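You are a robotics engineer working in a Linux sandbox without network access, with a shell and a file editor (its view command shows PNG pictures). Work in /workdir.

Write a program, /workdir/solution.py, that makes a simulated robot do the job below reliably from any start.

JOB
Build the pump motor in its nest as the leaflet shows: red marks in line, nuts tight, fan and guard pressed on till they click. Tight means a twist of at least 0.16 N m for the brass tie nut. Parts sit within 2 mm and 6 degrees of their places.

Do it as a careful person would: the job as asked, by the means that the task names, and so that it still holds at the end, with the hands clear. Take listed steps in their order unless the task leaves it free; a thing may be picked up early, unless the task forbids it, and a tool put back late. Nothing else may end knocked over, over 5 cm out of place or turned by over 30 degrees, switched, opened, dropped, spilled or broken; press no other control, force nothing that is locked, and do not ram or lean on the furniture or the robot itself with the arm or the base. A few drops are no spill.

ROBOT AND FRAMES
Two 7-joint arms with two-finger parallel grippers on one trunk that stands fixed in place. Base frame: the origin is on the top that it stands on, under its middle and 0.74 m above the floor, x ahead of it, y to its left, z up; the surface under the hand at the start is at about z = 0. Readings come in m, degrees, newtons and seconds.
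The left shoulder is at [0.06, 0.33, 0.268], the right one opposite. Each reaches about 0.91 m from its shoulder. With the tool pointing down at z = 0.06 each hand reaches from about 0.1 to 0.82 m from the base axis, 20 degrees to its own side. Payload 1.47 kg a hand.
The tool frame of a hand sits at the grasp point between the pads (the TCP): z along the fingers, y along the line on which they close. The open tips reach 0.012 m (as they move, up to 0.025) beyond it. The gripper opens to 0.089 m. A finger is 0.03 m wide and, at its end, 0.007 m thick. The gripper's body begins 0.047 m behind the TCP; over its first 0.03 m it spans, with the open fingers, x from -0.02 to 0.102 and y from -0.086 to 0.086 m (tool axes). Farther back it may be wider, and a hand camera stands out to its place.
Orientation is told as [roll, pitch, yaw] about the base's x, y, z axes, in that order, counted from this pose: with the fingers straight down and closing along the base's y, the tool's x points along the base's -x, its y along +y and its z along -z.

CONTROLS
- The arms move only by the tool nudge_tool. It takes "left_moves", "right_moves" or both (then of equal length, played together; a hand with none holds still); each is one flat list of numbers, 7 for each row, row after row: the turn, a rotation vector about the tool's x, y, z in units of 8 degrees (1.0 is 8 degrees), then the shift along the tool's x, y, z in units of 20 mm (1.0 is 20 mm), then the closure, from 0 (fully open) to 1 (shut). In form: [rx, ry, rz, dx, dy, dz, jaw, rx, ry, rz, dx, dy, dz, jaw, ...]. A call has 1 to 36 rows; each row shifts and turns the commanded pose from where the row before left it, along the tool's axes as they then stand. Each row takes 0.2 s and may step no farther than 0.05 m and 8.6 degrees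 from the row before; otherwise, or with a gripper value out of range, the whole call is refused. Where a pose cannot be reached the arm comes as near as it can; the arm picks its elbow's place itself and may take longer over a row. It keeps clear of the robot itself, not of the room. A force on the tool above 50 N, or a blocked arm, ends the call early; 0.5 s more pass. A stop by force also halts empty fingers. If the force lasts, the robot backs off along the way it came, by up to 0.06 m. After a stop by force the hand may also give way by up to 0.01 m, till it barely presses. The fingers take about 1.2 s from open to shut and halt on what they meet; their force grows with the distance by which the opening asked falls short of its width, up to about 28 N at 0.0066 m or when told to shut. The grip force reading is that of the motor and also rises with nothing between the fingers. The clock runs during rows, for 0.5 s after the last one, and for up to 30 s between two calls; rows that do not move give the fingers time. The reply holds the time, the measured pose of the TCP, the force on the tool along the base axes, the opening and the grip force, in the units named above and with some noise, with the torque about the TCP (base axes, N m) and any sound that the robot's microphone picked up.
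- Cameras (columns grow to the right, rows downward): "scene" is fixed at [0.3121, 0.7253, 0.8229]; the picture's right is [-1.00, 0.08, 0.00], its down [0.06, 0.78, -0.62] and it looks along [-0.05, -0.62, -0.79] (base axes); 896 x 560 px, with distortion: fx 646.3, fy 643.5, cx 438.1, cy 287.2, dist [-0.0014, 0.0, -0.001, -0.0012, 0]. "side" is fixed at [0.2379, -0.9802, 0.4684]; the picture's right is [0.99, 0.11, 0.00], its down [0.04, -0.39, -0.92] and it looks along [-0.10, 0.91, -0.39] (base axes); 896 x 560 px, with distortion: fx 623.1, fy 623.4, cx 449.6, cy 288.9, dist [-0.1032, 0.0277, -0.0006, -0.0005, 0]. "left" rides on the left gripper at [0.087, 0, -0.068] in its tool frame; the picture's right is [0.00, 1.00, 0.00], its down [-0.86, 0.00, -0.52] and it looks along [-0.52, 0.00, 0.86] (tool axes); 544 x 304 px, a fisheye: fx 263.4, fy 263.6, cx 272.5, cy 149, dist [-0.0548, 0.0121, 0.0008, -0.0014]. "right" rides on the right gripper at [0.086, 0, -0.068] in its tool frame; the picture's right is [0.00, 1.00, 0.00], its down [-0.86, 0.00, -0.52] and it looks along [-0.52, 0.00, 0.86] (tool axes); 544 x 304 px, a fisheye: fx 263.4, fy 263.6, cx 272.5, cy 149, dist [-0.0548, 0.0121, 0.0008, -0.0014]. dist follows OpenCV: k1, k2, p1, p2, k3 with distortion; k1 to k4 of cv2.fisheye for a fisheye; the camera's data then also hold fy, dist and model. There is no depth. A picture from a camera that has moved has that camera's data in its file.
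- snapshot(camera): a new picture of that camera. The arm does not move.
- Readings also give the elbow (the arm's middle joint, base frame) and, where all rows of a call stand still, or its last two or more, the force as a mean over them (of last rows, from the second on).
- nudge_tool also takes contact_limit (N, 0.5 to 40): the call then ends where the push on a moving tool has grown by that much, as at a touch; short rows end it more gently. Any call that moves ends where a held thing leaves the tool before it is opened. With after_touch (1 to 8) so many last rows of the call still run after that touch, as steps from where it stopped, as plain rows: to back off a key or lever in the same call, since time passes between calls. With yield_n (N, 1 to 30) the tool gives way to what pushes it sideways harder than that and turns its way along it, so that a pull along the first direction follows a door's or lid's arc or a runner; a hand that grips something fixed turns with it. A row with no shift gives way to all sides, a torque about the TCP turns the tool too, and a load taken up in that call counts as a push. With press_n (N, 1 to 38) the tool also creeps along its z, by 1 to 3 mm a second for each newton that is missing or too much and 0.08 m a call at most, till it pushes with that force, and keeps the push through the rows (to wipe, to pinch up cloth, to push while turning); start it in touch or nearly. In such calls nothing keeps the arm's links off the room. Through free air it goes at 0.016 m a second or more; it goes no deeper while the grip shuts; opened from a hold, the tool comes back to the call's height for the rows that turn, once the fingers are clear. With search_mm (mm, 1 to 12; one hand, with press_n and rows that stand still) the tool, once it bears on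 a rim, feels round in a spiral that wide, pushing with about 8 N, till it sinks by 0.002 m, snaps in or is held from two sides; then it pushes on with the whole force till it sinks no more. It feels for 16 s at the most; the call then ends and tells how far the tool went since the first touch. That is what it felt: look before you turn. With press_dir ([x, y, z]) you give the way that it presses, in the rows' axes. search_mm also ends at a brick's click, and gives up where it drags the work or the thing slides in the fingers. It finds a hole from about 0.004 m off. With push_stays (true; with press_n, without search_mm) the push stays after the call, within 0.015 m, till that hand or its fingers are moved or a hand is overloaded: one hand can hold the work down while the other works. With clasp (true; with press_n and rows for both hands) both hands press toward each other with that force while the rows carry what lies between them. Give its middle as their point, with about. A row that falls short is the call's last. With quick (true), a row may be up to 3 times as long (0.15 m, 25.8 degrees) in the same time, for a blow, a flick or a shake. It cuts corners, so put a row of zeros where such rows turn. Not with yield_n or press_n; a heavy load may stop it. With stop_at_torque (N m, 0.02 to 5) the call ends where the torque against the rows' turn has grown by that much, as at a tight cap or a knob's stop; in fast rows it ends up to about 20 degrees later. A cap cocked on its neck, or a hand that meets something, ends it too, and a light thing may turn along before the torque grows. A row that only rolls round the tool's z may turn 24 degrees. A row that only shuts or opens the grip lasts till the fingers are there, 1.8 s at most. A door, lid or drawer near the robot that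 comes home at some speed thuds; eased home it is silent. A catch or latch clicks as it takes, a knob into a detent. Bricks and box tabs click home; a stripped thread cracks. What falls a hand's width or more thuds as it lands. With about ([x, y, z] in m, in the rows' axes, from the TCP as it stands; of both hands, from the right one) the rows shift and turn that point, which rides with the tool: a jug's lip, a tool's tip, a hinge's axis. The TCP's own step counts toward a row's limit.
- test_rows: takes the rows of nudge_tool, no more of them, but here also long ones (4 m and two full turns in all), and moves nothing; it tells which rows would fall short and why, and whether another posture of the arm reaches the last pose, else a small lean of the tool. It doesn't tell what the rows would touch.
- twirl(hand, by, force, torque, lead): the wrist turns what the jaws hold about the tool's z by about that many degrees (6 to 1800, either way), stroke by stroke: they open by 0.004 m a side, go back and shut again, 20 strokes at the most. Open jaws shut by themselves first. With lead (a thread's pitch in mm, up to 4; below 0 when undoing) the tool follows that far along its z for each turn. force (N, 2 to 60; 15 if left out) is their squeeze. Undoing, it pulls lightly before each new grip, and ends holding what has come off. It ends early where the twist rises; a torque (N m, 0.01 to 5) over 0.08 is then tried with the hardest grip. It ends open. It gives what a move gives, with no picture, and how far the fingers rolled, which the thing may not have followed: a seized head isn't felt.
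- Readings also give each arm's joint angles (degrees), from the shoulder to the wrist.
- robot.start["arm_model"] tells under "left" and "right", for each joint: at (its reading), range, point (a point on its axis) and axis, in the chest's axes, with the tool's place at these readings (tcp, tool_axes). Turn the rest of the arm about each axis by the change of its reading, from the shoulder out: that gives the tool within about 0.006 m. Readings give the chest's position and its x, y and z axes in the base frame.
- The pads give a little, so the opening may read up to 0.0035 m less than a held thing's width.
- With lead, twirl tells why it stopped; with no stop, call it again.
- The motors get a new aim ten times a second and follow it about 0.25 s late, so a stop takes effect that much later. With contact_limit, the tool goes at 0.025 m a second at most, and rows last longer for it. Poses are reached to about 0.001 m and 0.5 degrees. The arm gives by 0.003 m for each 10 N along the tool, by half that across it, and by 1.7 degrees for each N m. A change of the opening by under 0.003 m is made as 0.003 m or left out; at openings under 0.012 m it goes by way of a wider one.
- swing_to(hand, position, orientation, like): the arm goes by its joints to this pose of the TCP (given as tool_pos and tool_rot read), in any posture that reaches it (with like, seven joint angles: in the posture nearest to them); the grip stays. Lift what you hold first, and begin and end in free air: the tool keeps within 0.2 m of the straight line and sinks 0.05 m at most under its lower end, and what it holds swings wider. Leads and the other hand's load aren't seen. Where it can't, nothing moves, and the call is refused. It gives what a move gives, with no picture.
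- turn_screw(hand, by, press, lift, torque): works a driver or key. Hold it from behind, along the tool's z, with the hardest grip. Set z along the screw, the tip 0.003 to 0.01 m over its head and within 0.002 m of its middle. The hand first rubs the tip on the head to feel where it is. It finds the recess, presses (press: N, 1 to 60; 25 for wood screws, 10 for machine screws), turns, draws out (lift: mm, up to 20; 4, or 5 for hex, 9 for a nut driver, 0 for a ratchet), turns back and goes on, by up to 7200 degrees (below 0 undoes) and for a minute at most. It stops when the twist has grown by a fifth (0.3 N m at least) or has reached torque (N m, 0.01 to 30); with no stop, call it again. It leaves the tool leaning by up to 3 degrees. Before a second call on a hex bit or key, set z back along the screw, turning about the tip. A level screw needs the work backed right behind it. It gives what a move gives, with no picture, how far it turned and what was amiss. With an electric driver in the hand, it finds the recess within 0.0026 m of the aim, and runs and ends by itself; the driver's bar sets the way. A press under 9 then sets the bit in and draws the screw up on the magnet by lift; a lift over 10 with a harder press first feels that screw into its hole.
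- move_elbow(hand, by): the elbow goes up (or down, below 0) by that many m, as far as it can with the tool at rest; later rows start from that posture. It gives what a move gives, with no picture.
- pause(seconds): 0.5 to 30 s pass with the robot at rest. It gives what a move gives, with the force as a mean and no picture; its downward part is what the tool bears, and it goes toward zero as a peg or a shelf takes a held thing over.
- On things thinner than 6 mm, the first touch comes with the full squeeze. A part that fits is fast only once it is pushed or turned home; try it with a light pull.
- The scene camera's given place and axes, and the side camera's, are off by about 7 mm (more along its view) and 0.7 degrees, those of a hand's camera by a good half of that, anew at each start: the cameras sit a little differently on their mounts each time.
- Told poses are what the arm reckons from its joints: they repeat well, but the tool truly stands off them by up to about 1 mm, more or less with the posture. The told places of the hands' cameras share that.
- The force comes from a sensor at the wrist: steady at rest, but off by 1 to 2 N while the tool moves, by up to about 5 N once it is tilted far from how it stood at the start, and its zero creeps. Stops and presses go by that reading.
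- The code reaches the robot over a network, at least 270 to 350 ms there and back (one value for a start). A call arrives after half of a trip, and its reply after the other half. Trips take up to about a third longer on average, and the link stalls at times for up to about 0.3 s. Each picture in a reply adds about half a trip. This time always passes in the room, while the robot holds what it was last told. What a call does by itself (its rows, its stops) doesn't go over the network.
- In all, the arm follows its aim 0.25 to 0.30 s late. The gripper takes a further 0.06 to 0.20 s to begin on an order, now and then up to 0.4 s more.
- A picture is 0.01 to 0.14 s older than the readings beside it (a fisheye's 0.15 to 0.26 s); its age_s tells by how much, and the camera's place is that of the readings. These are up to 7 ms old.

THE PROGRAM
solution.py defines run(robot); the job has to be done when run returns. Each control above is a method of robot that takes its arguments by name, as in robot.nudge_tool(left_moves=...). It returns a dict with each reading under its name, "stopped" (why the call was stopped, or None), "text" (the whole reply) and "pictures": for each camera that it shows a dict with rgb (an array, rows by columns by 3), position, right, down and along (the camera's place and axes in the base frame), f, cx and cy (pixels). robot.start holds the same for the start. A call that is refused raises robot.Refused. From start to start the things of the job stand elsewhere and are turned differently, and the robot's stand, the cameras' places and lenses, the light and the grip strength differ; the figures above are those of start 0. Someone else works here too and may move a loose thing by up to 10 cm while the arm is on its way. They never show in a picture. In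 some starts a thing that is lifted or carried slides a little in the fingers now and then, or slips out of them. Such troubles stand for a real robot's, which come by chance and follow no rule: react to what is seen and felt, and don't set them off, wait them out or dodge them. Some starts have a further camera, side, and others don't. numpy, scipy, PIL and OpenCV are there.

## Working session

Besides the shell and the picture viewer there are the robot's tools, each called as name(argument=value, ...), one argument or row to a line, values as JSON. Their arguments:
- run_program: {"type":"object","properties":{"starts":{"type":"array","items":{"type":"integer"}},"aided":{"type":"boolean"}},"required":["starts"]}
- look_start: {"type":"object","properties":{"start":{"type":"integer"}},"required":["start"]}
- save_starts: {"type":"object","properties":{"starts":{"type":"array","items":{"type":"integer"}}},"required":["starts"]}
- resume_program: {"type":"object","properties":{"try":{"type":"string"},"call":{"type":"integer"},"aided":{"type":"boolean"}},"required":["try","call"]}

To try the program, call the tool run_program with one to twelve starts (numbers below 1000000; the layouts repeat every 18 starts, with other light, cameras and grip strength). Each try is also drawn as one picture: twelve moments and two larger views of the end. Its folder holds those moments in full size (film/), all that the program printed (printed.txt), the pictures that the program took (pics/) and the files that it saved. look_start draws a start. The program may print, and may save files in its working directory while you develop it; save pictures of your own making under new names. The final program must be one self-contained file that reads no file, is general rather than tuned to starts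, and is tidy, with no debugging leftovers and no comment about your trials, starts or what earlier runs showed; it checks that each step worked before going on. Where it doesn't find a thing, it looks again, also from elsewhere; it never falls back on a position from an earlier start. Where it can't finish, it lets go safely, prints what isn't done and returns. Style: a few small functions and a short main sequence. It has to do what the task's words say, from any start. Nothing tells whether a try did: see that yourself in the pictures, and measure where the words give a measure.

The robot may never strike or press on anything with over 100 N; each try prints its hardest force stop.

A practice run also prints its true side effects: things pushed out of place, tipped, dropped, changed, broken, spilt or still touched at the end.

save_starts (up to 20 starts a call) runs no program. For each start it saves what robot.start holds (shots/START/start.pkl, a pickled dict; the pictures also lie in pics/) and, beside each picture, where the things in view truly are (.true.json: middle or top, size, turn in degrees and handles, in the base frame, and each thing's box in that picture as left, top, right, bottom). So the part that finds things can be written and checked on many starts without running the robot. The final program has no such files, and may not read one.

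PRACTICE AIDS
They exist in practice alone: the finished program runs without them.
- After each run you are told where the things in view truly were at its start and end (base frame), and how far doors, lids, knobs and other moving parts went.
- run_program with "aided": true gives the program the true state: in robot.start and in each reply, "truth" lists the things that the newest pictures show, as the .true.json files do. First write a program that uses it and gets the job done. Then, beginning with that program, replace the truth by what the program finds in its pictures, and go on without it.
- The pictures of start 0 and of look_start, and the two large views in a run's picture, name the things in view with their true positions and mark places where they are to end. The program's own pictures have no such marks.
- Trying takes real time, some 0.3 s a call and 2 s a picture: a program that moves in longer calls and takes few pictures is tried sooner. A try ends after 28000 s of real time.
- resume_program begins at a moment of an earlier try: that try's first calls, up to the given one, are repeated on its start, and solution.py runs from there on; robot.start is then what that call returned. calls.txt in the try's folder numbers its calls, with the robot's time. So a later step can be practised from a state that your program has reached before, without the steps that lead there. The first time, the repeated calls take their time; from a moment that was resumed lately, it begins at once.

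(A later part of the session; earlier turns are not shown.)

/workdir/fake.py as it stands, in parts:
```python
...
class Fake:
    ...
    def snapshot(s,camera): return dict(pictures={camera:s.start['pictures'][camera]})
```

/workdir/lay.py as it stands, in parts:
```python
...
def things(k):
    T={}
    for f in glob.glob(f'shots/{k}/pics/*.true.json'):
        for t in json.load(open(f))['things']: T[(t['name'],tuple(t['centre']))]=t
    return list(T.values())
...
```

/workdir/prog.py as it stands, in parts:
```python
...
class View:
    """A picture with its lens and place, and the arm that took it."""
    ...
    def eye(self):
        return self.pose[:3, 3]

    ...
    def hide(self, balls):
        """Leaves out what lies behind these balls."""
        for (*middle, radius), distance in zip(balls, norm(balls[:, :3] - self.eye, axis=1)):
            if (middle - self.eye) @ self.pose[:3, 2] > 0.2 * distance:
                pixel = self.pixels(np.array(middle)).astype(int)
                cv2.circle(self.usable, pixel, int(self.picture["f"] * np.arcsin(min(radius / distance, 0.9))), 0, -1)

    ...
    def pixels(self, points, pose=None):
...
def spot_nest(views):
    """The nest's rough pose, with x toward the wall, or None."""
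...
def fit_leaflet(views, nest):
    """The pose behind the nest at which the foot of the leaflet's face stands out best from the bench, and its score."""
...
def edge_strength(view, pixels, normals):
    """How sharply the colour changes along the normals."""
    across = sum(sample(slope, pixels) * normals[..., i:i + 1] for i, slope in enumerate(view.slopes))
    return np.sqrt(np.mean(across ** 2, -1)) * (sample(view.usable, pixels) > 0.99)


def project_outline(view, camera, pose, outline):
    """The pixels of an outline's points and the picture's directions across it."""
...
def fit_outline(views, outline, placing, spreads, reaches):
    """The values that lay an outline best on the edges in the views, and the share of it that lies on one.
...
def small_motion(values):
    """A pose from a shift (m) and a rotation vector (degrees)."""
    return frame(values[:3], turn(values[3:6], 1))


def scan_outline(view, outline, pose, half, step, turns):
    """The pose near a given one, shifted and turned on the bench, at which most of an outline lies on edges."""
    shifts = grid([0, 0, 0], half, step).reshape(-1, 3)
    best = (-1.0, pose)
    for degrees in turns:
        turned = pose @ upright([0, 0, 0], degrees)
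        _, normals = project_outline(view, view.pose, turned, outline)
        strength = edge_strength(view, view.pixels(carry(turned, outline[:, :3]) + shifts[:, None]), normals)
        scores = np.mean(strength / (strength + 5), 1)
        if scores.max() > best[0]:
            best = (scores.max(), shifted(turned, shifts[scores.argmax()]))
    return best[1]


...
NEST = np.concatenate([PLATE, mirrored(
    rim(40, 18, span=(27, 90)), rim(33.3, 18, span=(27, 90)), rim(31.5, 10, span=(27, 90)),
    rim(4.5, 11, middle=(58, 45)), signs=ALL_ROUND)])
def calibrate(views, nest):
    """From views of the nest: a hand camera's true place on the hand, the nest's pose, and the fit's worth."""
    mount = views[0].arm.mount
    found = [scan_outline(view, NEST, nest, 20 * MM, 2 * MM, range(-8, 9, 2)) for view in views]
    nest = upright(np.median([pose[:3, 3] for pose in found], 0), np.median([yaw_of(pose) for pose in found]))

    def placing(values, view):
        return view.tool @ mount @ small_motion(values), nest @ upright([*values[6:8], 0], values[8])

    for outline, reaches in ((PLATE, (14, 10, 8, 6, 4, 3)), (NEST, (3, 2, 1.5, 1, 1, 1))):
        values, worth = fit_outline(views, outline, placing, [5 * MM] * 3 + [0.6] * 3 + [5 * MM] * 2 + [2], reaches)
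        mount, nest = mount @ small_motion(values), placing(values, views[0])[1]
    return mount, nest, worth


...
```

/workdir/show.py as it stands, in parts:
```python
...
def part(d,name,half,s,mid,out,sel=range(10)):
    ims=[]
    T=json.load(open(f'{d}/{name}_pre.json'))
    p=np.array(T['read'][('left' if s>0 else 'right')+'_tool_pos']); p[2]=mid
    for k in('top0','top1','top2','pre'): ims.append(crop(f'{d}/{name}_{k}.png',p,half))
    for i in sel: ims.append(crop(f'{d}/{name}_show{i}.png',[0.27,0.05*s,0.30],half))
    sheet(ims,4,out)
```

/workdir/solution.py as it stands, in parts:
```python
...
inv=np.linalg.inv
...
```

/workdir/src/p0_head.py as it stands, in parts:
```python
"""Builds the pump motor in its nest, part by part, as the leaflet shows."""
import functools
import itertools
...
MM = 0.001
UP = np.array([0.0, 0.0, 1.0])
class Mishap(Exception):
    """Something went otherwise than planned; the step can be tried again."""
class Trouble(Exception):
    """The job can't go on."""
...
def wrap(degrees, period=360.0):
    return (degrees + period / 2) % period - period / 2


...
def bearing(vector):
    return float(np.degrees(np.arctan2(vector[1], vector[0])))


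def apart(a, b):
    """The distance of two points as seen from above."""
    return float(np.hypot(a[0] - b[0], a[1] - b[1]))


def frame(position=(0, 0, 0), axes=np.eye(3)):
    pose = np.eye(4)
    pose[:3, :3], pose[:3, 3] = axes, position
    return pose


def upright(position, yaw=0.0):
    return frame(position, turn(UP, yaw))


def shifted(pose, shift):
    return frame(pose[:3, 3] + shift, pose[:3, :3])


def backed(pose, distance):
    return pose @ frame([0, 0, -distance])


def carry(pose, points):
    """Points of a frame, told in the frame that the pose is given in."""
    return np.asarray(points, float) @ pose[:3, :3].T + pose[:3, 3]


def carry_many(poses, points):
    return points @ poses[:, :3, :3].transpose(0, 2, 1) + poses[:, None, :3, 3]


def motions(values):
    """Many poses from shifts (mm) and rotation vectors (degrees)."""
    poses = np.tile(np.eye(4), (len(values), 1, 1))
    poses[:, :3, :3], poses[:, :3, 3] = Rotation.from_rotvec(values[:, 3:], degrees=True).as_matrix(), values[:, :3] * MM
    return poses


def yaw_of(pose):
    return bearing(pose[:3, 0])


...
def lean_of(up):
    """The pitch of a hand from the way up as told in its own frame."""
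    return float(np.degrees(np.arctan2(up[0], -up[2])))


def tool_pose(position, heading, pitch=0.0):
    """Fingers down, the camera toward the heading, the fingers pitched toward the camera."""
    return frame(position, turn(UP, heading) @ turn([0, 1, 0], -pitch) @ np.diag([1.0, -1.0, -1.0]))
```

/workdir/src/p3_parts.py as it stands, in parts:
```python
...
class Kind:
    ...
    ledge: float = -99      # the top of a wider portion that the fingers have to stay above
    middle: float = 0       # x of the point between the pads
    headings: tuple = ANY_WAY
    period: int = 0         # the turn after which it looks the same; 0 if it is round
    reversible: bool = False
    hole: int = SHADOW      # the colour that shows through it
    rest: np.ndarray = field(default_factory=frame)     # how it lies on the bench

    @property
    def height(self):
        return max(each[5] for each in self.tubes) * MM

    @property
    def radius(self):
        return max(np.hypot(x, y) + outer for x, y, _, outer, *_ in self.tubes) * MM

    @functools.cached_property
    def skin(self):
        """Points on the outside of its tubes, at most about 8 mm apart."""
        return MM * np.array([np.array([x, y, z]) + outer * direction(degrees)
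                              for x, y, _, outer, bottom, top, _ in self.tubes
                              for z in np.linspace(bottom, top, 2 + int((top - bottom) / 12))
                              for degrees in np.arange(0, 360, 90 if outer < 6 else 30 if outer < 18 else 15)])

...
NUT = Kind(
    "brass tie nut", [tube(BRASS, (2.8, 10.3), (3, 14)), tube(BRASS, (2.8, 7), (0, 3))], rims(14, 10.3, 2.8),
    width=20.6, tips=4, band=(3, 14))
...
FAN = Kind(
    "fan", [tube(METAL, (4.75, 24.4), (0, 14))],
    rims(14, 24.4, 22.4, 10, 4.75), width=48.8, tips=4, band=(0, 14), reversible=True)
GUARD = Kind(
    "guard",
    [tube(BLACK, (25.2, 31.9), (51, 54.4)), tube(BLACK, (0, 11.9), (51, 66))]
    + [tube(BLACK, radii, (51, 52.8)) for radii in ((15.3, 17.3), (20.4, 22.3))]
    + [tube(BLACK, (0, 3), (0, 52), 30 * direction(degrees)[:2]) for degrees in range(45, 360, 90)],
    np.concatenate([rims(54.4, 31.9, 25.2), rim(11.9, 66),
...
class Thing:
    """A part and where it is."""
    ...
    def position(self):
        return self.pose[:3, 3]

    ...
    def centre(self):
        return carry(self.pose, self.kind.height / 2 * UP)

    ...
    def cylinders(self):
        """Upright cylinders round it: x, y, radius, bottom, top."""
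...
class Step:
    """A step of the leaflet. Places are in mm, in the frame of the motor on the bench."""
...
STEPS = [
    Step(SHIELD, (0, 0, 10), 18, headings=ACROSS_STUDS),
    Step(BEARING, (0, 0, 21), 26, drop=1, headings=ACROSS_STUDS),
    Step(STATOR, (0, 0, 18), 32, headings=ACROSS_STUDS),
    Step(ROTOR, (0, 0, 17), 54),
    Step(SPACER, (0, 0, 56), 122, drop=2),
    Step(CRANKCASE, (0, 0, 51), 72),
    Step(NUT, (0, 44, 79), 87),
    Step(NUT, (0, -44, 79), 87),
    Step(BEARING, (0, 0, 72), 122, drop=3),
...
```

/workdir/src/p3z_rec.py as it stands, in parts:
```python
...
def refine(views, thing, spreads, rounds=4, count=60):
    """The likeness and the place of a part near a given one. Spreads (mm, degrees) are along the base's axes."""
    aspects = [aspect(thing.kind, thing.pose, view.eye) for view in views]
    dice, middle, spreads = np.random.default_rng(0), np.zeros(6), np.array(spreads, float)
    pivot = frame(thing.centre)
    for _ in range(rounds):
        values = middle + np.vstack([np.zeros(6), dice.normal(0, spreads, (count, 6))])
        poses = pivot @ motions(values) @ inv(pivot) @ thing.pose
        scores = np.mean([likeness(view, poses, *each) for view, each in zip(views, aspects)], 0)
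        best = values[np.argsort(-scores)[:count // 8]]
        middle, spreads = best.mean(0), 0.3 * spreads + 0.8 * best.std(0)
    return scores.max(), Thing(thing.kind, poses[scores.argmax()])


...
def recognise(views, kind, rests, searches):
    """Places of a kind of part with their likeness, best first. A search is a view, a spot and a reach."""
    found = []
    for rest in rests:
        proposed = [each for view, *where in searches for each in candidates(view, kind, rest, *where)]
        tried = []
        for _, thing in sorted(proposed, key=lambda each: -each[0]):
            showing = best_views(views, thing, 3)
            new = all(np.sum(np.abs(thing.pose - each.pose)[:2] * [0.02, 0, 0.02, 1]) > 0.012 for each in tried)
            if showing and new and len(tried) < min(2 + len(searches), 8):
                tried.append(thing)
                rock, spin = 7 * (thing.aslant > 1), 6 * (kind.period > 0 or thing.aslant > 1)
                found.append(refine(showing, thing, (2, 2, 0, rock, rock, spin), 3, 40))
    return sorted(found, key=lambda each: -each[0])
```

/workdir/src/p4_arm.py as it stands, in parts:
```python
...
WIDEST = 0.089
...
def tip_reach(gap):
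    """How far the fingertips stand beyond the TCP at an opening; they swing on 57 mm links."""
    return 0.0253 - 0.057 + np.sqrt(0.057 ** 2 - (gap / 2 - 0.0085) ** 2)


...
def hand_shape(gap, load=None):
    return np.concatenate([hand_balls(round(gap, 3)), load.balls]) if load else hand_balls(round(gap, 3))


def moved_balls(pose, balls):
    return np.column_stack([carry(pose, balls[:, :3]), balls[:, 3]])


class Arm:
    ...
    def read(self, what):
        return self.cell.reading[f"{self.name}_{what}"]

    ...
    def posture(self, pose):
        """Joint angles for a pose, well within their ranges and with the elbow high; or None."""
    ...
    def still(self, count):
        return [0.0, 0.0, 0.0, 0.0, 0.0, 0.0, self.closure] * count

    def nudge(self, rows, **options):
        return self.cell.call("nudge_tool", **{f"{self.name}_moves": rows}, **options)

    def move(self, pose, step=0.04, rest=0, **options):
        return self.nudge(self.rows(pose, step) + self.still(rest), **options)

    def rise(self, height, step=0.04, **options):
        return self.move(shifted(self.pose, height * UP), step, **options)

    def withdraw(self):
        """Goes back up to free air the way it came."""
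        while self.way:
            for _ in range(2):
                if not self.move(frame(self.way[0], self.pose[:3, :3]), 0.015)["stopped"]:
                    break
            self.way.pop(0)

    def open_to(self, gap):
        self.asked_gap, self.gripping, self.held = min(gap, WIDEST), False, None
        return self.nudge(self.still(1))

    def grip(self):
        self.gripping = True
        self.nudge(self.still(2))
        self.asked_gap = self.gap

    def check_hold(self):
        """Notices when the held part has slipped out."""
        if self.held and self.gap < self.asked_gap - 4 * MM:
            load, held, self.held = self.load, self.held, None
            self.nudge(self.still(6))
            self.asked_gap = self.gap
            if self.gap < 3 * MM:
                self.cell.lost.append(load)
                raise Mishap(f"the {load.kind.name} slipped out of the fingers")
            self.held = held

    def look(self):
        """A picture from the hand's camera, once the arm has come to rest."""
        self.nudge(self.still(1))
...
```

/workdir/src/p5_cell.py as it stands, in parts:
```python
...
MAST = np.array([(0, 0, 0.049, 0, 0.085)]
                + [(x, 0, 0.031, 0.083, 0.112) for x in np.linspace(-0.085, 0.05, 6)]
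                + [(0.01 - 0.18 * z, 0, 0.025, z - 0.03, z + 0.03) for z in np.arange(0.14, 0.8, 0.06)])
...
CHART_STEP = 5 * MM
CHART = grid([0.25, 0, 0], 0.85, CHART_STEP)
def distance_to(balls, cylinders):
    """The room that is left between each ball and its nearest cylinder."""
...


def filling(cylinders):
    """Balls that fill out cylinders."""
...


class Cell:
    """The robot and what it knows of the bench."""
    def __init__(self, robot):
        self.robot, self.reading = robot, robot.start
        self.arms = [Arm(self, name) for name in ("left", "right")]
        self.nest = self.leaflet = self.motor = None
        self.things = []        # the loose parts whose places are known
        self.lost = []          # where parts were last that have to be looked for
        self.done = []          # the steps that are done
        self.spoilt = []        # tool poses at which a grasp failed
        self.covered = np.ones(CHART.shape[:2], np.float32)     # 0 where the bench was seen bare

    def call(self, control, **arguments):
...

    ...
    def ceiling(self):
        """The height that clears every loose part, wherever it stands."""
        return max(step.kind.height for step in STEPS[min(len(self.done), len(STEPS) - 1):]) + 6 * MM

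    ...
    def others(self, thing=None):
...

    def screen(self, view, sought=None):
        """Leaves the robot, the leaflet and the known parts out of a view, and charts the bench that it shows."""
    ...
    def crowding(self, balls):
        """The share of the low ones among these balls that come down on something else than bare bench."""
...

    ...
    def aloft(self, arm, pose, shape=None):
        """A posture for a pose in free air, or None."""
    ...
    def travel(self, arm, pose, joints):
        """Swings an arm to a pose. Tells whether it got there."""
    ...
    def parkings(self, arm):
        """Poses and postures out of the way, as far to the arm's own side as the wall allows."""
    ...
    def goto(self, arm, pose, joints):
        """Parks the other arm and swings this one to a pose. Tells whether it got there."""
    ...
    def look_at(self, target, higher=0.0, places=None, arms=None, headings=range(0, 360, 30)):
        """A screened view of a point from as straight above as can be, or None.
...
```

```bash
cd /workdir && python - <<'E'
def sub(f,a,b):
    s=open(f).read(); assert s.count(a)==1,(f,a,s.count(a)); open(f,'w').write(s.replace(a,b))
f='src/p5_cell.py'
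sub(f,'''        self.done = []          # the steps that are done
''','''        self.built = []         # the parts that are home
''')
sub(f,'''    @property
    def built(self):
        return [Thing(step.kind, self.motor @ step.seat) for step in self.done]

''','')
sub(f,'STEPS[min(len(self.done), len(STEPS) - 1):]','STEPS[min(len(self.built), len(STEPS) - 1):]')
f='src/p0_head.py'
sub(f,'''def yaw_of(''','''def lattice(x=(0,), y=(0,), z=(0,), roll=(0,), pitch=(0,), yaw=(0,)):
    """The poses for all combinations of these shifts (mm) and turns (degrees)."""
    return motions(np.array(list(itertools.product(x, y, z, roll, pitch, yaw)), float))


def yaw_of(''')
f='src/p2_fit.py'
s=open(f).read()
a,b=s.index('def scan_outline('),s.index('PLATE = ')
s=s[:a]+'''def scan_outline(views, outline, poses):
    """Of many like poses, the one at which most of an outline lies on edges."""
    scores = np.zeros(len(poses))
    for view, some in itertools.product(views, np.array_split(np.arange(len(poses)), 1 + len(poses) // 200)):
        _, normals = project_outline(view, view.pose, poses[some[0]], outline)
        strength = edge_strength(view, view.pixels(carry_many(poses[some], outline[:, :3])), normals)
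        scores[some] += np.mean(strength / (strength + 5), 1)
    return poses[scores.argmax()]


def fit_pose(views, outline, pose, spreads, reaches=(3, 2, 1.5, 1, 1)):
    """The worth and the pose of the best fit near a given pose. Spreads are in mm and degrees."""
    values, worth = fit_outline(views, outline, lambda values, view: (view.pose, pose @ small_motion(values)),
                                np.multiply(spreads, [MM] * 3 + [1] * 3), reaches)
    return worth, pose @ small_motion(values)


'''+s[b:]
s=s.replace('''    found = [scan_outline(view, NEST, nest, 20 * MM, 2 * MM, range(-8, 9, 2)) for view in views]
''','''    nearby = nest @ lattice(x=range(-22, 23, 2), y=range(-22, 23, 2), yaw=range(-10, 11, 2))
    found = [scan_outline([view], NEST, nearby) for view in views]
''')
open(f,'w').write(s)
f='src/p3z_rec.py'
sub(f,'''    pivot = frame(thing.centre)
''','''    pivot, idle = frame(thing.centre), thing.pose[:3, 2] * (thing.kind.period == 0)
''')
sub(f,'''        poses = pivot @''','''        values[:, 3:] -= np.outer(values[:, 3:] @ idle, idle)
        poses = pivot @''')
sub(f,'''                rock, spin = 7 * (thing.aslant > 1), 6 * (kind.period > 0 or thing.aslant > 1)
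                found.append(refine(showing, thing, (2, 2, 0, rock, rock, spin), 3, 40))
''','''                found.append(refine(showing, thing, (2, 2, 0, 0, 0, 6), 3, 40))
''')
f='src/p3_parts.py'
sub(f,'''    @property
    def aslant(self):''','''    @property
    def levelled(self):
        return Thing(self.kind, upright(self.position * [1, 1, 0], yaw_of(self.pose)) @ self.kind.rest)

    @property
    def aslant(self):''')
sub(f,'''Step(NUT, (0, 44, 79), 87),
    Step(NUT, (0, -44, 79), 87),''','''Step(NUT, (0, 44, 79), 87, drop=7),
    Step(NUT, (0, -44, 79), 87, drop=7),''')
f='src/p4_arm.py'
sub(f,'''            if self.gap < 3 * MM:
                self.cell.lost.append(load)
''','''            if self.gap < 3 * MM or self.way:
                self.cell.lost.append(load)
                self.open_to(load.kind.width * MM + 0.006)
''')
sub(f,'''    def withdraw(self):''','''    def descend(self, poses):
        """Follows poses down from free air, and keeps the way back."""
        for pose in poses:
            self.way.insert(0, self.pose[:3, 3])
            if self.move(pose, 0.02)["stopped"] or norm(self.pose[:3, 3] - pose[:3, 3]) > 5 * MM:
                raise Mishap(f"the {self.name} hand was held up on its way down")

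    def withdraw(self):''')
E
cat > src/p6_see.py <<'E'

# ---------------------------------------------------------------- finding and measuring parts

SURVEY = [(x * (-1) ** row - 0.03, y, 0) for row, y in enumerate(np.linspace(0.5, -0.5, 6)) for x in (0.13, -0.13)]
SEARCH = [(x, y, 0) for x in (-0.28, -0.06, 0.16) for y in np.linspace(-0.66, 0.66, 7)]


def fit_part(views, thing, aside, up, rock):
    """The worth and the place of a part's outline, within so many mm aside and up, and degrees of tilt."""
    worth, pose = fit_pose(views, thing.kind.outline, thing.pose, (aside, aside, up, rock, rock, 3 if thing.kind.period else 0.01))
    return worth, Thing(thing.kind, pose)


def judge(views, thing, free=False):
    """How sure it is that a part is about there (1 is sure enough), and its exact place. If free, it may rise and tilt."""
    alike, thing = refine(views, thing, (2.5, 2.5, 2 * free, 7 * free, 7 * free, 6), 6 if free else 4)
    if thing.aslant > 60:
        return alike / 0.5, thing
    worth, thing = fit_part(views, thing, 2, 3 if free else 0.2, 5 if free else 0.05)
    return np.sqrt(max(alike, 0) * worth) / 0.48, thing


def measure(views, thing):
    """As judge; the part keeps its height and tilt unless the views clearly show others."""
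    free = judge(views, thing, free=True)
    kept = judge(views, free[1].levelled if free[1].plain else thing)
    return free if not free[1].plain and free[0] > kept[0] + 0.15 else kept


def surest(findings):
    return max(findings, key=lambda finding: finding[0], default=(0, None))


def inspect(cell, kind, spot):
    """Looks for a part round a spot; from two more sides where it doesn't plainly stand there. Returns as judge."""
    views = [cell.look_at(spot * [1, 1, 0])]
    if views[0] is None:
        return 0, None
    search = [(views[0], spot, 0.13)]
    best = surest(judge(views, thing) for _, thing in recognise(views, kind, [kind.rest], search)[:3])
    if best[0] >= 1:
        return best
    found = recognise(views, kind, [kind.rest] + kind.fallen, search)
    if not found or found[0][0] < 0.3:
        return best
    spot, heading = found[0][1].centre, yaw_of(views[0].tool)
    for toward in (heading + 60, heading - 60):
        places = [(aside, toward + more, 0) for aside in (0.1, 0.15) for more in (0, 45, -45)]
        views += filter(None, [cell.look_at(spot, places=places, arms=[views[0].arm])])
    return surest([best] + [measure(views, thing) for thing in [thing for _, thing in found if apart(thing.centre, spot) < 0.025][:4]])


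def hints(views, kind, rests, count):
    found = recognise(views, kind, rests, [(view, view.eye, 0.55 * view.eye[2]) for view in views])
    return [thing.centre for alike, thing in found[:count] if alike > 0.25]


def leads(cell, kind, last, survey):
    """Spots at which to look for a part: where it was last, where a survey hints at it, then all over the bench."""
    if last:
        yield last.centre
    for rests in ([kind.rest], kind.fallen):
        yield from hints(survey, kind, rests, 3)
    for spot in sorted(carry(cell.nest, SEARCH), key=lambda spot: apart(spot, last.centre if last else cell.nest[:3, 3])):
        yield from hints(list(filter(None, [cell.look_at(spot, 0.1)])), kind, [kind.rest] + kind.fallen, 2)


def locate(cell, kind, survey=()):
    """Finds a part that is not yet known. The longer nothing better turns up, the less sure a find has to be."""
    last = next((thing for thing in cell.lost if thing.kind is kind), None)
    best, visited = (0, None), []
    for spot in leads(cell, kind, last, survey):
        if all(apart(spot, each) > 0.04 for each in visited):
            best = surest([best, inspect(cell, kind, spot)])
            visited.append(spot)
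        if best[0] >= max(0.75, 1.06 - 0.06 * len(visited)):
            break
    if best[0] < 0.7:
        raise Trouble(f"the {kind.name} can't be found")
    cell.lost = [thing for thing in cell.lost if thing is not last]
    cell.things.append(best[1])
    return best[1]


def whereabouts(cell, kind):
    """The part of a kind that was handled last; it is looked for if it is lost."""
    if any(thing.kind is kind for thing in cell.lost):
        return locate(cell, kind)
    return [thing for thing in cell.things if thing.kind is kind][-1]


def confirm(cell, thing, finding):
    """Updates a part's place from a finding, or counts the part as lost."""
    cell.things.remove(thing)
    if finding[0] < 0.6:
        cell.lost.append(thing)
        raise Mishap(f"the {thing.kind.name} is not where it was")
    cell.things.append(finding[1])
    return finding[1]


def in_sight(view, outline, pose, cylinders):
    """The part of an outline that no cylinder hides."""
    points = carry(pose, outline[:, :3])
    rays = points + np.linspace(0.01, 0.8, 40)[:, None, None] * (view.eye - points)
    room = distance_to(np.c_[rays.reshape(-1, 3), np.zeros(rays.size // 3)], cylinders)
    return outline[room.reshape(len(rays), -1).min(0) > 0.5 * MM]


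def motor_outline(cell, view, hiding):
    """The edges of the motor as far as it is built, or else of the nest, that a view shows past some cylinders."""
    layers = [(thing.kind.outline, step.seat) for thing, step in zip(cell.built, STEPS)] or [(NEST, inv(cell.motor) @ cell.nest)]
    shown = []
    for index, (outline, seat) in enumerate(layers):
        covers = np.concatenate([hiding] + [thing.cylinders for thing in cell.built[index + 1:]])
        outline = in_sight(view, outline, cell.motor @ seat, covers)
        shown.append(np.column_stack([carry(seat, outline[:, :3]), outline[:, 3:] @ seat[:2, :2].T]))
    return np.concatenate(shown)


def sight_motor(cell, view, held=None):
    """The worth and the motor's pose as a view shows it past a held part."""
    outline = motor_outline(cell, view, Thing(held.kind, view.tool @ held.pose).cylinders if held else MAST)
    steps = np.arange(-3, 3.1, 0.75)
    pose = scan_outline([view], outline, cell.motor @ lattice(x=steps, y=steps, yaw=(0, -2, 2)))
    return fit_pose([view], outline, pose, (1.5, 1.5, 0.01, 0.01, 0.01, 1.5), (2, 1.5, 1, 1))


def sight_load(views, load):
    """The held part as views of it show it, and whether it has slid in the fingers."""
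    views = [copy.copy(view) for view in views]
    for view in views:
        view.pose = views[-1].pose
    tool, kept = views[-1].tool, fit_part(views, load, 1, 0.2, 0.1)
    pads = tool @ frame([0, 0, 0.02])
    slides = pads @ lattice(x=np.arange(-8, 8.1), z=np.arange(-3, 10.1), pitch=range(-15, 16, 5)) @ inv(pads)
    slid = fit_part(views, Thing(load.kind, scan_outline(views, load.kind.outline, slides @ load.pose)), 1, 1, 2)
    moved = np.abs(slid[1].balls - kept[1].balls).max() > 1.5 * MM
    return (slid[1], True) if moved and slid[0] > kept[0] + 0.12 else (kept[1], False)


def seated(cell, view, step):
    """Whether a view shows a part at its seat rather than anywhere above it."""
    seat = sight_motor(cell, view)[1] @ step.seat
    pose = scan_outline([view], step.kind.outline, seat @ lattice(x=(0, -0.6, 0.6), y=(0, -0.6, 0.6), z=range(-1, 12)))
    worth, thing = fit_part([view], Thing(step.kind, pose), 0.5, 1, 0.05)
    return worth > 0.15 and thing.position[2] - seat[2, 3] < 3 * MM


def find_nest(cell):
    """Finds the nest and, behind it, the leaflet; where they don't show, the hands look round from higher up."""
    views = [View(picture) for picture in cell.robot.start["pictures"].values()]
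    for heading in (0, 50, -50, None):
        score, nest = spot_nest(views)
        if score > 0.05:
            turned = [nest @ upright([0, 0, 0], degrees) for degrees in (0, 90, -90) if abs(yaw_of(nest) + degrees) < 75]
            score, cell.leaflet, cell.nest = surest((*fit_leaflet(views, each), each) for each in turned)
            if score > 0.25 * len(views):
                return
        if heading is None:
            raise Trouble("the nest and the leaflet can't be found")
        for arm in cell.arms:
            arm.move(tool_pose([0.3, 0.2 * arm.side, 0.4], yaw_of(arm.pose) + heading, 10))
        views = [arm.look() for arm in cell.arms] + [View(cell.robot.snapshot(camera="scene")["pictures"]["scene"])]


def calibrate_cameras(cell):
    """Learns from views of the nest how each hand's camera truly sits, and where the nest is."""
    for arm in cell.arms:
        middle, views = cell.nest[:3, 3], []
        for twist, higher, aside in ((-135, 0, 0), (-45, 0, 0), (0, 0.09, 0), (0, 0, 0.11), (45, 0, 0), (135, 0, 0)):
            heading = bearing(middle - arm.shoulder) + twist
            places = [(aside + more, heading + toward, up) for more in (0, 0.06) for toward in (0, 90, 180, 270) for up in (0, 0.05)]
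            views += filter(None, [cell.look_at(middle, higher, places, [arm], [heading + more for more in (0, -20, 20)])])
        if len(views) < 2:
            raise Trouble(f"the {arm.name} hand can't look at the nest")
        arm.mount, cell.nest, worth = calibrate(views, cell.nest)
        if worth < 0.2:
            raise Trouble(f"the {arm.name} camera doesn't show the nest clearly")
    cell.motor = cell.nest @ upright([0, 0, 0], -90)
E
cat > src/p7_plan.py <<'E'

# ---------------------------------------------------------------- planning grasps

LEAST_LEAN, MOST_LEAN = -33, 77
DIRECT, BY_STANDING, BY_LAYING = range(3)      # a part goes home at once, or is first stood up or laid on its side
PAD_CORNERS = MM * np.array([(x, 0, z) for x in (-15, 15) for z in (0, -35)])
PAD_SHIFTS = MM * np.array([(x, 0, z) for x in range(-24, 25, 2) for z in np.arange(-14, 22, 1.0)])


@dataclass
class Taking:
    """A way to take a part."""
    arm: Arm
    thing: Thing
    grasp: np.ndarray       # the tool's pose in the part's frame
    way: list               # the tool's poses from free air down to where the camera looks at the part
    joints: np.ndarray      # the posture in free air
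    rank: int


def approach_gap(kind):
    return min(kind.width * MM + 0.016, WIDEST)


def setting(kind, axes):
    """How a hand with these axes in a part's frame sets it down, and at which lean. A squat part may tip the last bit."""
    standing, slack = lean_of(kind.rest[2, :3] @ axes), 16 * (kind.height < 0.02)
    for rank, lean in ((BY_STANDING, standing), (BY_LAYING, wrap(standing - 90)), (BY_LAYING, wrap(standing + 90))):
        if LEAST_LEAN < lean < MOST_LEAN + slack:
            return rank, min(lean, 75)
    return None, None


def grasp_of(kind, axes, ups):
    """The tool's pose in a part's frame with the pads well on it, and clear of the bench with any of these ways up; or None."""
    if axes[2, 2] < -0.999:
        tip = np.array([kind.middle, 0, kind.tips]) * MM
    else:
        line = np.array([(kind.middle, 0, z) for z in np.arange(kind.band[0] + 0.5, kind.band[1])]) * MM
        tips = line[min(len(line) // 2, 18)] + PAD_SHIFTS @ axes.T
        corners = tips[:, None] + PAD_CORNERS @ axes.T
        clear = corners[..., 2].min(1) > (kind.ledge + 1.4) * MM
        for up in ups:
            clear &= (corners @ up).min(1) > np.min(kind.skin @ up) + 1.4 * MM
        x, _, z = np.moveaxis((line - tips[:, None]) @ axes, -1, 0) / MM
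        cover = np.clip(np.min([15 - np.abs(x), -z, z + 30], 0), 0, 6).sum(1)
        scores = clear * (cover - 30 * norm(PAD_SHIFTS, axis=1))
        if scores.max() < 5:
            return None
        tip = tips[scores.argmax()]
    return backed(frame(tip, axes), tip_reach(kind.width * MM))


def grasps(thing, rank):
    """The grasps of one rank that a hand can get at a part as it lies: the part, the grasp and how awkward it is."""
    kind = thing.kind
    for thing, heading, pitch in itertools.product([thing, thing.flipped][:1 + kind.reversible], kind.headings, range(-180, 180, 15)):
        axes = tool_pose([0, 0, 0], heading, pitch)[:3, :3]
        up, (result, lean) = thing.pose[2, :3] @ axes, setting(kind, axes)
        suits = thing.plain and pitch == 0 if rank == DIRECT else result == rank
        if suits and LEAST_LEAN < lean_of(up) < MOST_LEAN and abs(up[1]) < (0.7 if pitch == 0 else 0.14):
            grasp = grasp_of(kind, axes, [axes @ up, axes @ tool_pose([0, 0, 0], 0, lean)[2, :3]])
            if grasp is not None:
                yield thing, grasp, abs(lean_of(up)) / 40 + abs(lean) / 40 + abs(up[1])


def way_down(cell, arm, pose, held, obstacles):
    """The tool's poses from free air down to near a low pose, and the posture in free air; or None.

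    The way is upright, or else ends along the fingers. It is clear for the open hand and for the held part."""
    hand, stand = hand_shape(approach_gap(held.kind)), cell.stand()
    if cell.posture(arm, pose, obstacles, -2 * MM, 1.5 * MM, hand) is None:
        return None
    shape = np.concatenate([hand, held.balls])
    over = np.max(carry(pose, held.balls[:, :3])[:, 2]) + 0.03 - carry(pose, [0, 0, 0.025])[2]
    for bend in [shifted(pose, over * UP)] + [shifted(backed(pose, back), 4 * MM * UP) for back in (0.05, 0.09, 0.14)]:
        balls = moved_balls(bend, shape)
        top = shifted(bend, max(cell.ceiling + 0.02 - np.min(balls[:, 2] - balls[:, 3]), 0.04) * UP)
        points = np.concatenate([np.linspace(a[:3, 3], b[:3, 3], 8)[1:] for a, b in ((pose, bend), (bend, top))])
        if all(distance_to(moved_balls(frame(point, pose[:3, :3]), balls), solids).min() > 1.5 * MM
               for point in points for balls, solids in ((hand, obstacles), (held.balls, stand))):
            joints = cell.aloft(arm, top, shape)
            if joints is not None and arm.posture(bend) is not None:
                return [top, bend], joints
    return None


def fittings(cell, step, arm, held):
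    """Ways to bring a held part home, best first: its turn there, the tool's poses from free air to over it, the posture."""
    grasp, obstacles = inv(held.pose), cell.obstacles(arm, [thing for thing in cell.things if thing.kind is not step.kind])
    bottom = step.seat[2, 3] + step.kind.skin[:, 2].min()
    low = max([thing.cylinders[:, 4].max() for thing in cell.built], default=0.02) + 0.022 - bottom
    spins = [spin for spin in range(0, 360, step.kind.period or 15)
             if np.abs(wrap(yaw_of(grasp) + spin - np.array(step.headings))).min() < 7.6]
    outward = bearing(cell.motor[:3, 3] - arm.shoulder) - yaw_of(cell.motor) - yaw_of(grasp)
    for spin in sorted(spins, key=lambda spin: abs(wrap(spin - outward))):
        home = cell.motor @ step.seat @ upright([0, 0, 0], spin) @ grasp
        high = shifted(home, max(low, cell.ceiling + 0.02 - bottom) * UP)
        way = [high @ frame([-0.045, 0, 0]), high] + [shifted(home, low * UP)] * bool(high[2, 3] > home[2, 3] + low + MM)
        if cell.posture(arm, home, obstacles, 0, 4 * MM, hand_shape(step.kind.width * MM + 0.006)) is not None:
            joints = cell.aloft(arm, way[0], hand_shape(step.kind.width * MM, held))
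            if joints is not None and arm.posture(high) is not None:
                yield spin, way, joints


def takings(cell, thing, step, worst=BY_LAYING):
    """Ways to take a part, best first."""
    obstacles = {arm: cell.obstacles(arm, cell.others(thing)) for arm in cell.arms}
    hand, fits = hand_shape(approach_gap(thing.kind)), {}
    for rank in range(worst + 1):
        options = []
        for posed, grasp, awkward in grasps(thing, rank):
            pose = posed.pose @ grasp
            balls = moved_balls(pose, hand)
            if (distance_to(balls[hand[:, 3] > 0.01], thing.cylinders).min() > 0
                    and all(np.abs(pose - each).sum() > 0.2 for each in cell.spoilt)):
                cost = awkward + 8 * cell.crowding(balls)
                options += [(cost + abs(wrap(yaw_of(pose) - bearing(pose[:3, 3] - arm.shoulder))) / 360 + 0.3 * arm.parked
                             + 3 * abs(apart(pose[:3, 3], arm.shoulder) - 0.4), arm, posed, grasp) for arm in cell.arms]
        for _, arm, posed, grasp in sorted(options, key=lambda option: option[0]):
            held, key = Thing(thing.kind, inv(grasp)), (arm, round(yaw_of(grasp)) * bool(thing.kind.period))
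            down = way_down(cell, arm, posed.pose @ grasp, held, obstacles[arm])
            if down and rank == DIRECT and key not in fits:
                fits[key] = next(fittings(cell, step, arm, held), None) is not None
            if down and (rank > DIRECT or fits[key]):
                yield Taking(arm, posed, grasp, *down, rank)


def bare_spots(cell, kind):
    """Places on the bench with room for a part and the fingers."""
    room = ndimage.distance_transform_edt(cell.covered < 0.5) * CHART_STEP
    spots = CHART[::6, ::6][room[::6, ::6] > kind.radius + 0.032]
    return spots[distance_to(np.c_[spots + 0.01 * UP, 0 * spots[:, 0]], cell.obstacles(None, cell.others())) > kind.radius + 0.035]


def puttings(cell, arm, step):
    """Ways to set the held part down so that it is better to take: the part there, the tool's pose, way and posture."""
    held, obstacles = arm.held, cell.obstacles(arm, cell.others())
    rank, lean = setting(held.kind, held.pose[:3, :3].T)
    if rank is None:
        rank, lean = BY_LAYING, 0
    distance = 0.4 + 0.2 * np.sin(np.radians(lean))
    spots = sorted(bare_spots(cell, held.kind), key=lambda spot: abs(apart(spot, arm.shoulder) - distance) + 0.5 * apart(spot, cell.nest[:3, 3]))
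    for choosy, spot, twist in itertools.product((True, False), spots[:150], (0, 45, -45, 90, -90, 150, -150)):
        pose = tool_pose([0, 0, 0], bearing(spot - arm.shoulder) + twist, lean)
        thing = Thing(held.kind, pose @ held.pose)
        pose = shifted(pose, spot - [*thing.centre[:2], thing.balls[:, 2].min()])
        thing = Thing(held.kind, pose @ held.pose)
        down = cell.crowding(moved_balls(pose, hand_shape(approach_gap(held.kind), held))) == 0 and way_down(cell, arm, pose, held, obstacles)
        lying = thing.levelled if rank == BY_STANDING else thing
        if down and (not choosy or next(takings(cell, lying, step, rank - 1), None)):
            yield thing, pose, *down
E
cat > src/p8_do.py <<'E'

# ---------------------------------------------------------------- handling parts

NUT_TORQUE = 0.24


def reach_over(cell, thing, step):
    """Brings an open hand over a part."""
    for taking in itertools.islice(takings(cell, thing, step), 6):
        taking.arm.open_to(approach_gap(thing.kind))
        if cell.goto(taking.arm, taking.way[0], taking.joints):
            return taking
    raise Trouble(f"no hand can get at the {thing.kind.name}")


def take(cell, thing, step):
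    """Grips a part and lifts it."""
    taking = reach_over(cell, thing, step)
    arm, kind, planned = taking.arm, thing.kind, taking.thing.pose @ taking.grasp
    views = [cell.screen(arm.look(), thing)]
    thing = confirm(cell, thing, judge(views, taking.thing))
    arm.descend(taking.way[1:])
    views.append(cell.screen(arm.look(), thing))
    thing = confirm(cell, thing, measure(views, thing))
    pose = (fit_part(views[1:], thing, 2, 0.2, 0.05)[1] if thing.plain else thing).pose @ taking.grasp
    if norm(pose[:3, 3] - planned[:3, 3]) > 8 * MM or np.abs(pose - planned).max() > 0.15 or thing.plain != taking.thing.plain:
        raise Mishap(f"the {kind.name} lies otherwise than it seemed")
    back = taking.way[1][:3, 3] - planned[:3, 3]
    arm.way = [point + pose[:3, 3] - planned[:3, 3] for point in [taking.way[1][:3, 3], *arm.way]]
    if not arm.move(shifted(pose, back * 0.01 / norm(back)), 5 * MM, contact_limit=5)["stopped"]:
        arm.move(pose, 2.5 * MM, contact_limit=5)
    if norm(arm.pose[:3, 3] - pose[:3, 3]) < 3 * MM:
        arm.grip()
    if not -4 * MM < arm.gap - kind.width * MM < 3 * MM:
        cell.spoilt.append(pose)
        arm.open_to(approach_gap(kind))
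        raise Mishap(f"the fingers didn't close on the {kind.name}")
    held = inv(arm.pose) @ pose @ inv(taking.grasp)
    held[1, 3] = inv(taking.grasp)[1, 3]
    cell.things.remove(thing)
    arm.held = Thing(kind, held)
    arm.withdraw()
    return taking


def set_aside(cell, arm, step):
    """Sets the held part down on a bare spot."""
    for thing, pose, way, joints in itertools.islice(puttings(cell, arm, step), 8):
        if cell.goto(arm, way[0], joints):
            cell.screen(arm.look())
            if cell.crowding(thing.balls) == 0:
                break
    else:
        raise Trouble(f"there is no bare spot for the {arm.held.kind.name}")
    arm.descend(way[1:] + [shifted(pose, 0.014 * UP)])
    for _ in range(2):
        if arm.pose[2, 3] > pose[2, 3] + 2.5 * MM:
            arm.move(shifted(pose, -5 * MM * UP), 0.8 * MM, contact_limit=3)
    arm.open_to(approach_gap(thing.kind))
    if thing.plain:
        cell.things.append(thing.levelled)
    else:
        cell.lost.append(thing)
    arm.withdraw()


def line_up(cell, arm, step):
    """Brings the held part over its seat and measures both. Returns the tool's pose with the part home."""
    for spin, way, joints in itertools.islice(fittings(cell, step, arm, arm.held), 4):
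        if cell.goto(arm, way[0], joints):
            break
    else:
        raise Mishap(f"the {arm.name} hand can't bring the {step.kind.name} over the motor")
    views = [arm.look()]
    arm.move(way[1], 0.02)
    arm.descend(way[2:])
    views.append(arm.look())
    load, slid = sight_load(views, arm.load)
    moved, arm.held = np.abs(load.balls - arm.load.balls).max(), Thing(step.kind, inv(arm.pose) @ load.pose)
    if slid and moved > 4 * MM:
        raise Mishap(f"the {step.kind.name} slid in the fingers")
    first, second = (sight_motor(cell, view, arm.held)[1] for view in views)
    cell.motor = upright((first + second)[:3, 3] * [0.5, 0.5, 0], yaw_of(first + second))
    return cell.motor @ step.seat @ upright([0, 0, 0], spin) @ inv(arm.held.pose)


def insert(arm, step, home):
    """Lowers the held part to its seat, feeling for the way in where it catches."""
    def at(height):
        return shifted(home, (height - step.place[2]) * MM * UP)

    def short():
        return (arm.pose[2, 3] - home[2, 3]) / MM - step.drop

    hover, deepest = arm.pose[2, 3], step.place[2] + step.drop - 4
    arm.way.insert(0, np.r_[home[:2, 3], hover])
    for height, row in ((step.entry + 6, 5), (step.entry + 4, 2), (step.entry - 6, 1), (deepest, 1.2)):
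        if height >= deepest and arm.move(at(height), row * MM, rest=2, contact_limit=4)["stopped"]:
            break
    if short() > 1.5:
        arm.nudge(arm.still(3), press_n=8, search_mm=3)
        arm.way[0][:2] = arm.pose[:2, 3]
    if short() > 2.5:
        raise Mishap(f"the {step.kind.name} stuck {short():.0f} mm short of its seat")


def tighten(cell, arm, home):
    """Runs the held nut down its stud till it is tight."""
    nut, arm.held = arm.load, None
    for _ in range(5):
        reply = cell.call("twirl", hand=arm.name, by=1800, force=15, torque=NUT_TORQUE, lead=1.0)
        if reply["stopped"]:
            break
    arm.open_to(arm.gap)


def clicked(arm, travel, force):
    return "snap" in arm.rise(-travel, 0.5 * MM, contact_limit=force)["text"]


def press_on(arm, kind):
    """Presses the held part on till it clicks: in the grip, or else with the fingertips on its top."""
    top = arm.load.position[2] + kind.height
    if clicked(arm, 0.011, 27):
        return
    arm.open_to(kind.width * MM + 0.006)
    arm.rise(top + 0.012 + tip_reach(0.014) - arm.pose[2, 3], 0.01)
    arm.open_to(0.014)
    arm.rise(-0.008, 0.002, contact_limit=4)
    if not clicked(arm, 0.015, 35):
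        raise Trouble(f"the {kind.name} doesn't click")


def fit(cell, step):
    """Brings a part home and makes it fast. Tells whether it could be taken for that."""
    taking = take(cell, whereabouts(cell, step.kind), step)
    arm = taking.arm
    if taking.rank != DIRECT:
        return False
    home = line_up(cell, arm, step)
    insert(arm, step, home)
    if step.kind is NUT:
        tighten(cell, arm, home)
    elif step.kind in (FAN, GUARD):
        press_on(arm, step.kind)
    if arm.held:
        arm.open_to(step.kind.width * MM + 0.006)
    arm.withdraw()
    if not seated(cell, arm.look(), step):
        raise Trouble(f"the {step.kind.name} doesn't sit right")
    cell.built.append(Thing(step.kind, cell.motor @ step.seat))
    return True


def lay_flat(cell, step):
    """Takes up a part that leans on something else. Tells whether it lies flat."""
    thing = whereabouts(cell, step.kind)
    return thing.aslant < 12 or not take(cell, thing, step)


def free_hands(cell, step):
    """Brings the hands up and sets down what they hold."""
    for arm in cell.arms:
        arm.withdraw()
        if arm.held:
            set_aside(cell, arm, step)


def persist(cell, action, step):
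    """Repeats an action till it has worked."""
    for _ in range(14):
        try:
            free_hands(cell, step)
            if action(cell, step):
                return
        except (Mishap, cell.robot.Refused) as mishap:
            print(f"Trying again: {mishap}.")
    raise Trouble(f"the {step.kind.name} can't be handled")


def take_stock(cell):
    """Finds every part, the tall ones first, and lays flat those that lean on something."""
    survey = list(filter(None, (cell.look_at(spot, 0.145) for spot in carry(cell.nest, SURVEY))))
    for step in sorted(STEPS, key=lambda step: -step.kind.height):
        thing = locate(cell, step.kind, survey)
        persist(cell, lay_flat, step)
        for view in survey:
            view.hide(filling(thing.cylinders))
        if thing not in cell.things:
            survey += filter(None, [cell.look_at(thing.centre)])


def clear_hands(cell):
    """Sets down what is still held and parks the arms."""
    try:
        free_hands(cell, STEPS[min(len(cell.built), len(STEPS) - 1)])
        for arm in cell.arms if cell.motor is not None else ():
            arm.parked = arm.parked or any(cell.travel(arm, *spot) for spot in cell.parkings(arm))
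    except (Mishap, Trouble, cell.robot.Refused) as trouble:
        print(f"The hands are not clear: {trouble}.")


def run(robot):
    cell = Cell(robot)
    try:
        find_nest(cell)
        calibrate_cameras(cell)
        take_stock(cell)
        for step in STEPS:
            persist(cell, fit, step)
        print("The pump motor is built.")
    except (Trouble, Mishap, robot.Refused) as trouble:
        print(f"Stopped: {trouble}. Not fitted: {', '.join(step.kind.name for step in STEPS[len(cell.built):])}.")
    clear_hands(cell)
E
rm src/p7_skills.py; sed -i 's/^import functools/import copy\nimport functools/' src/p0_head.py; sh build.sh; python -c "import prog" && wc prog.py
```

```text
 1684 10478 81622 prog.py
```

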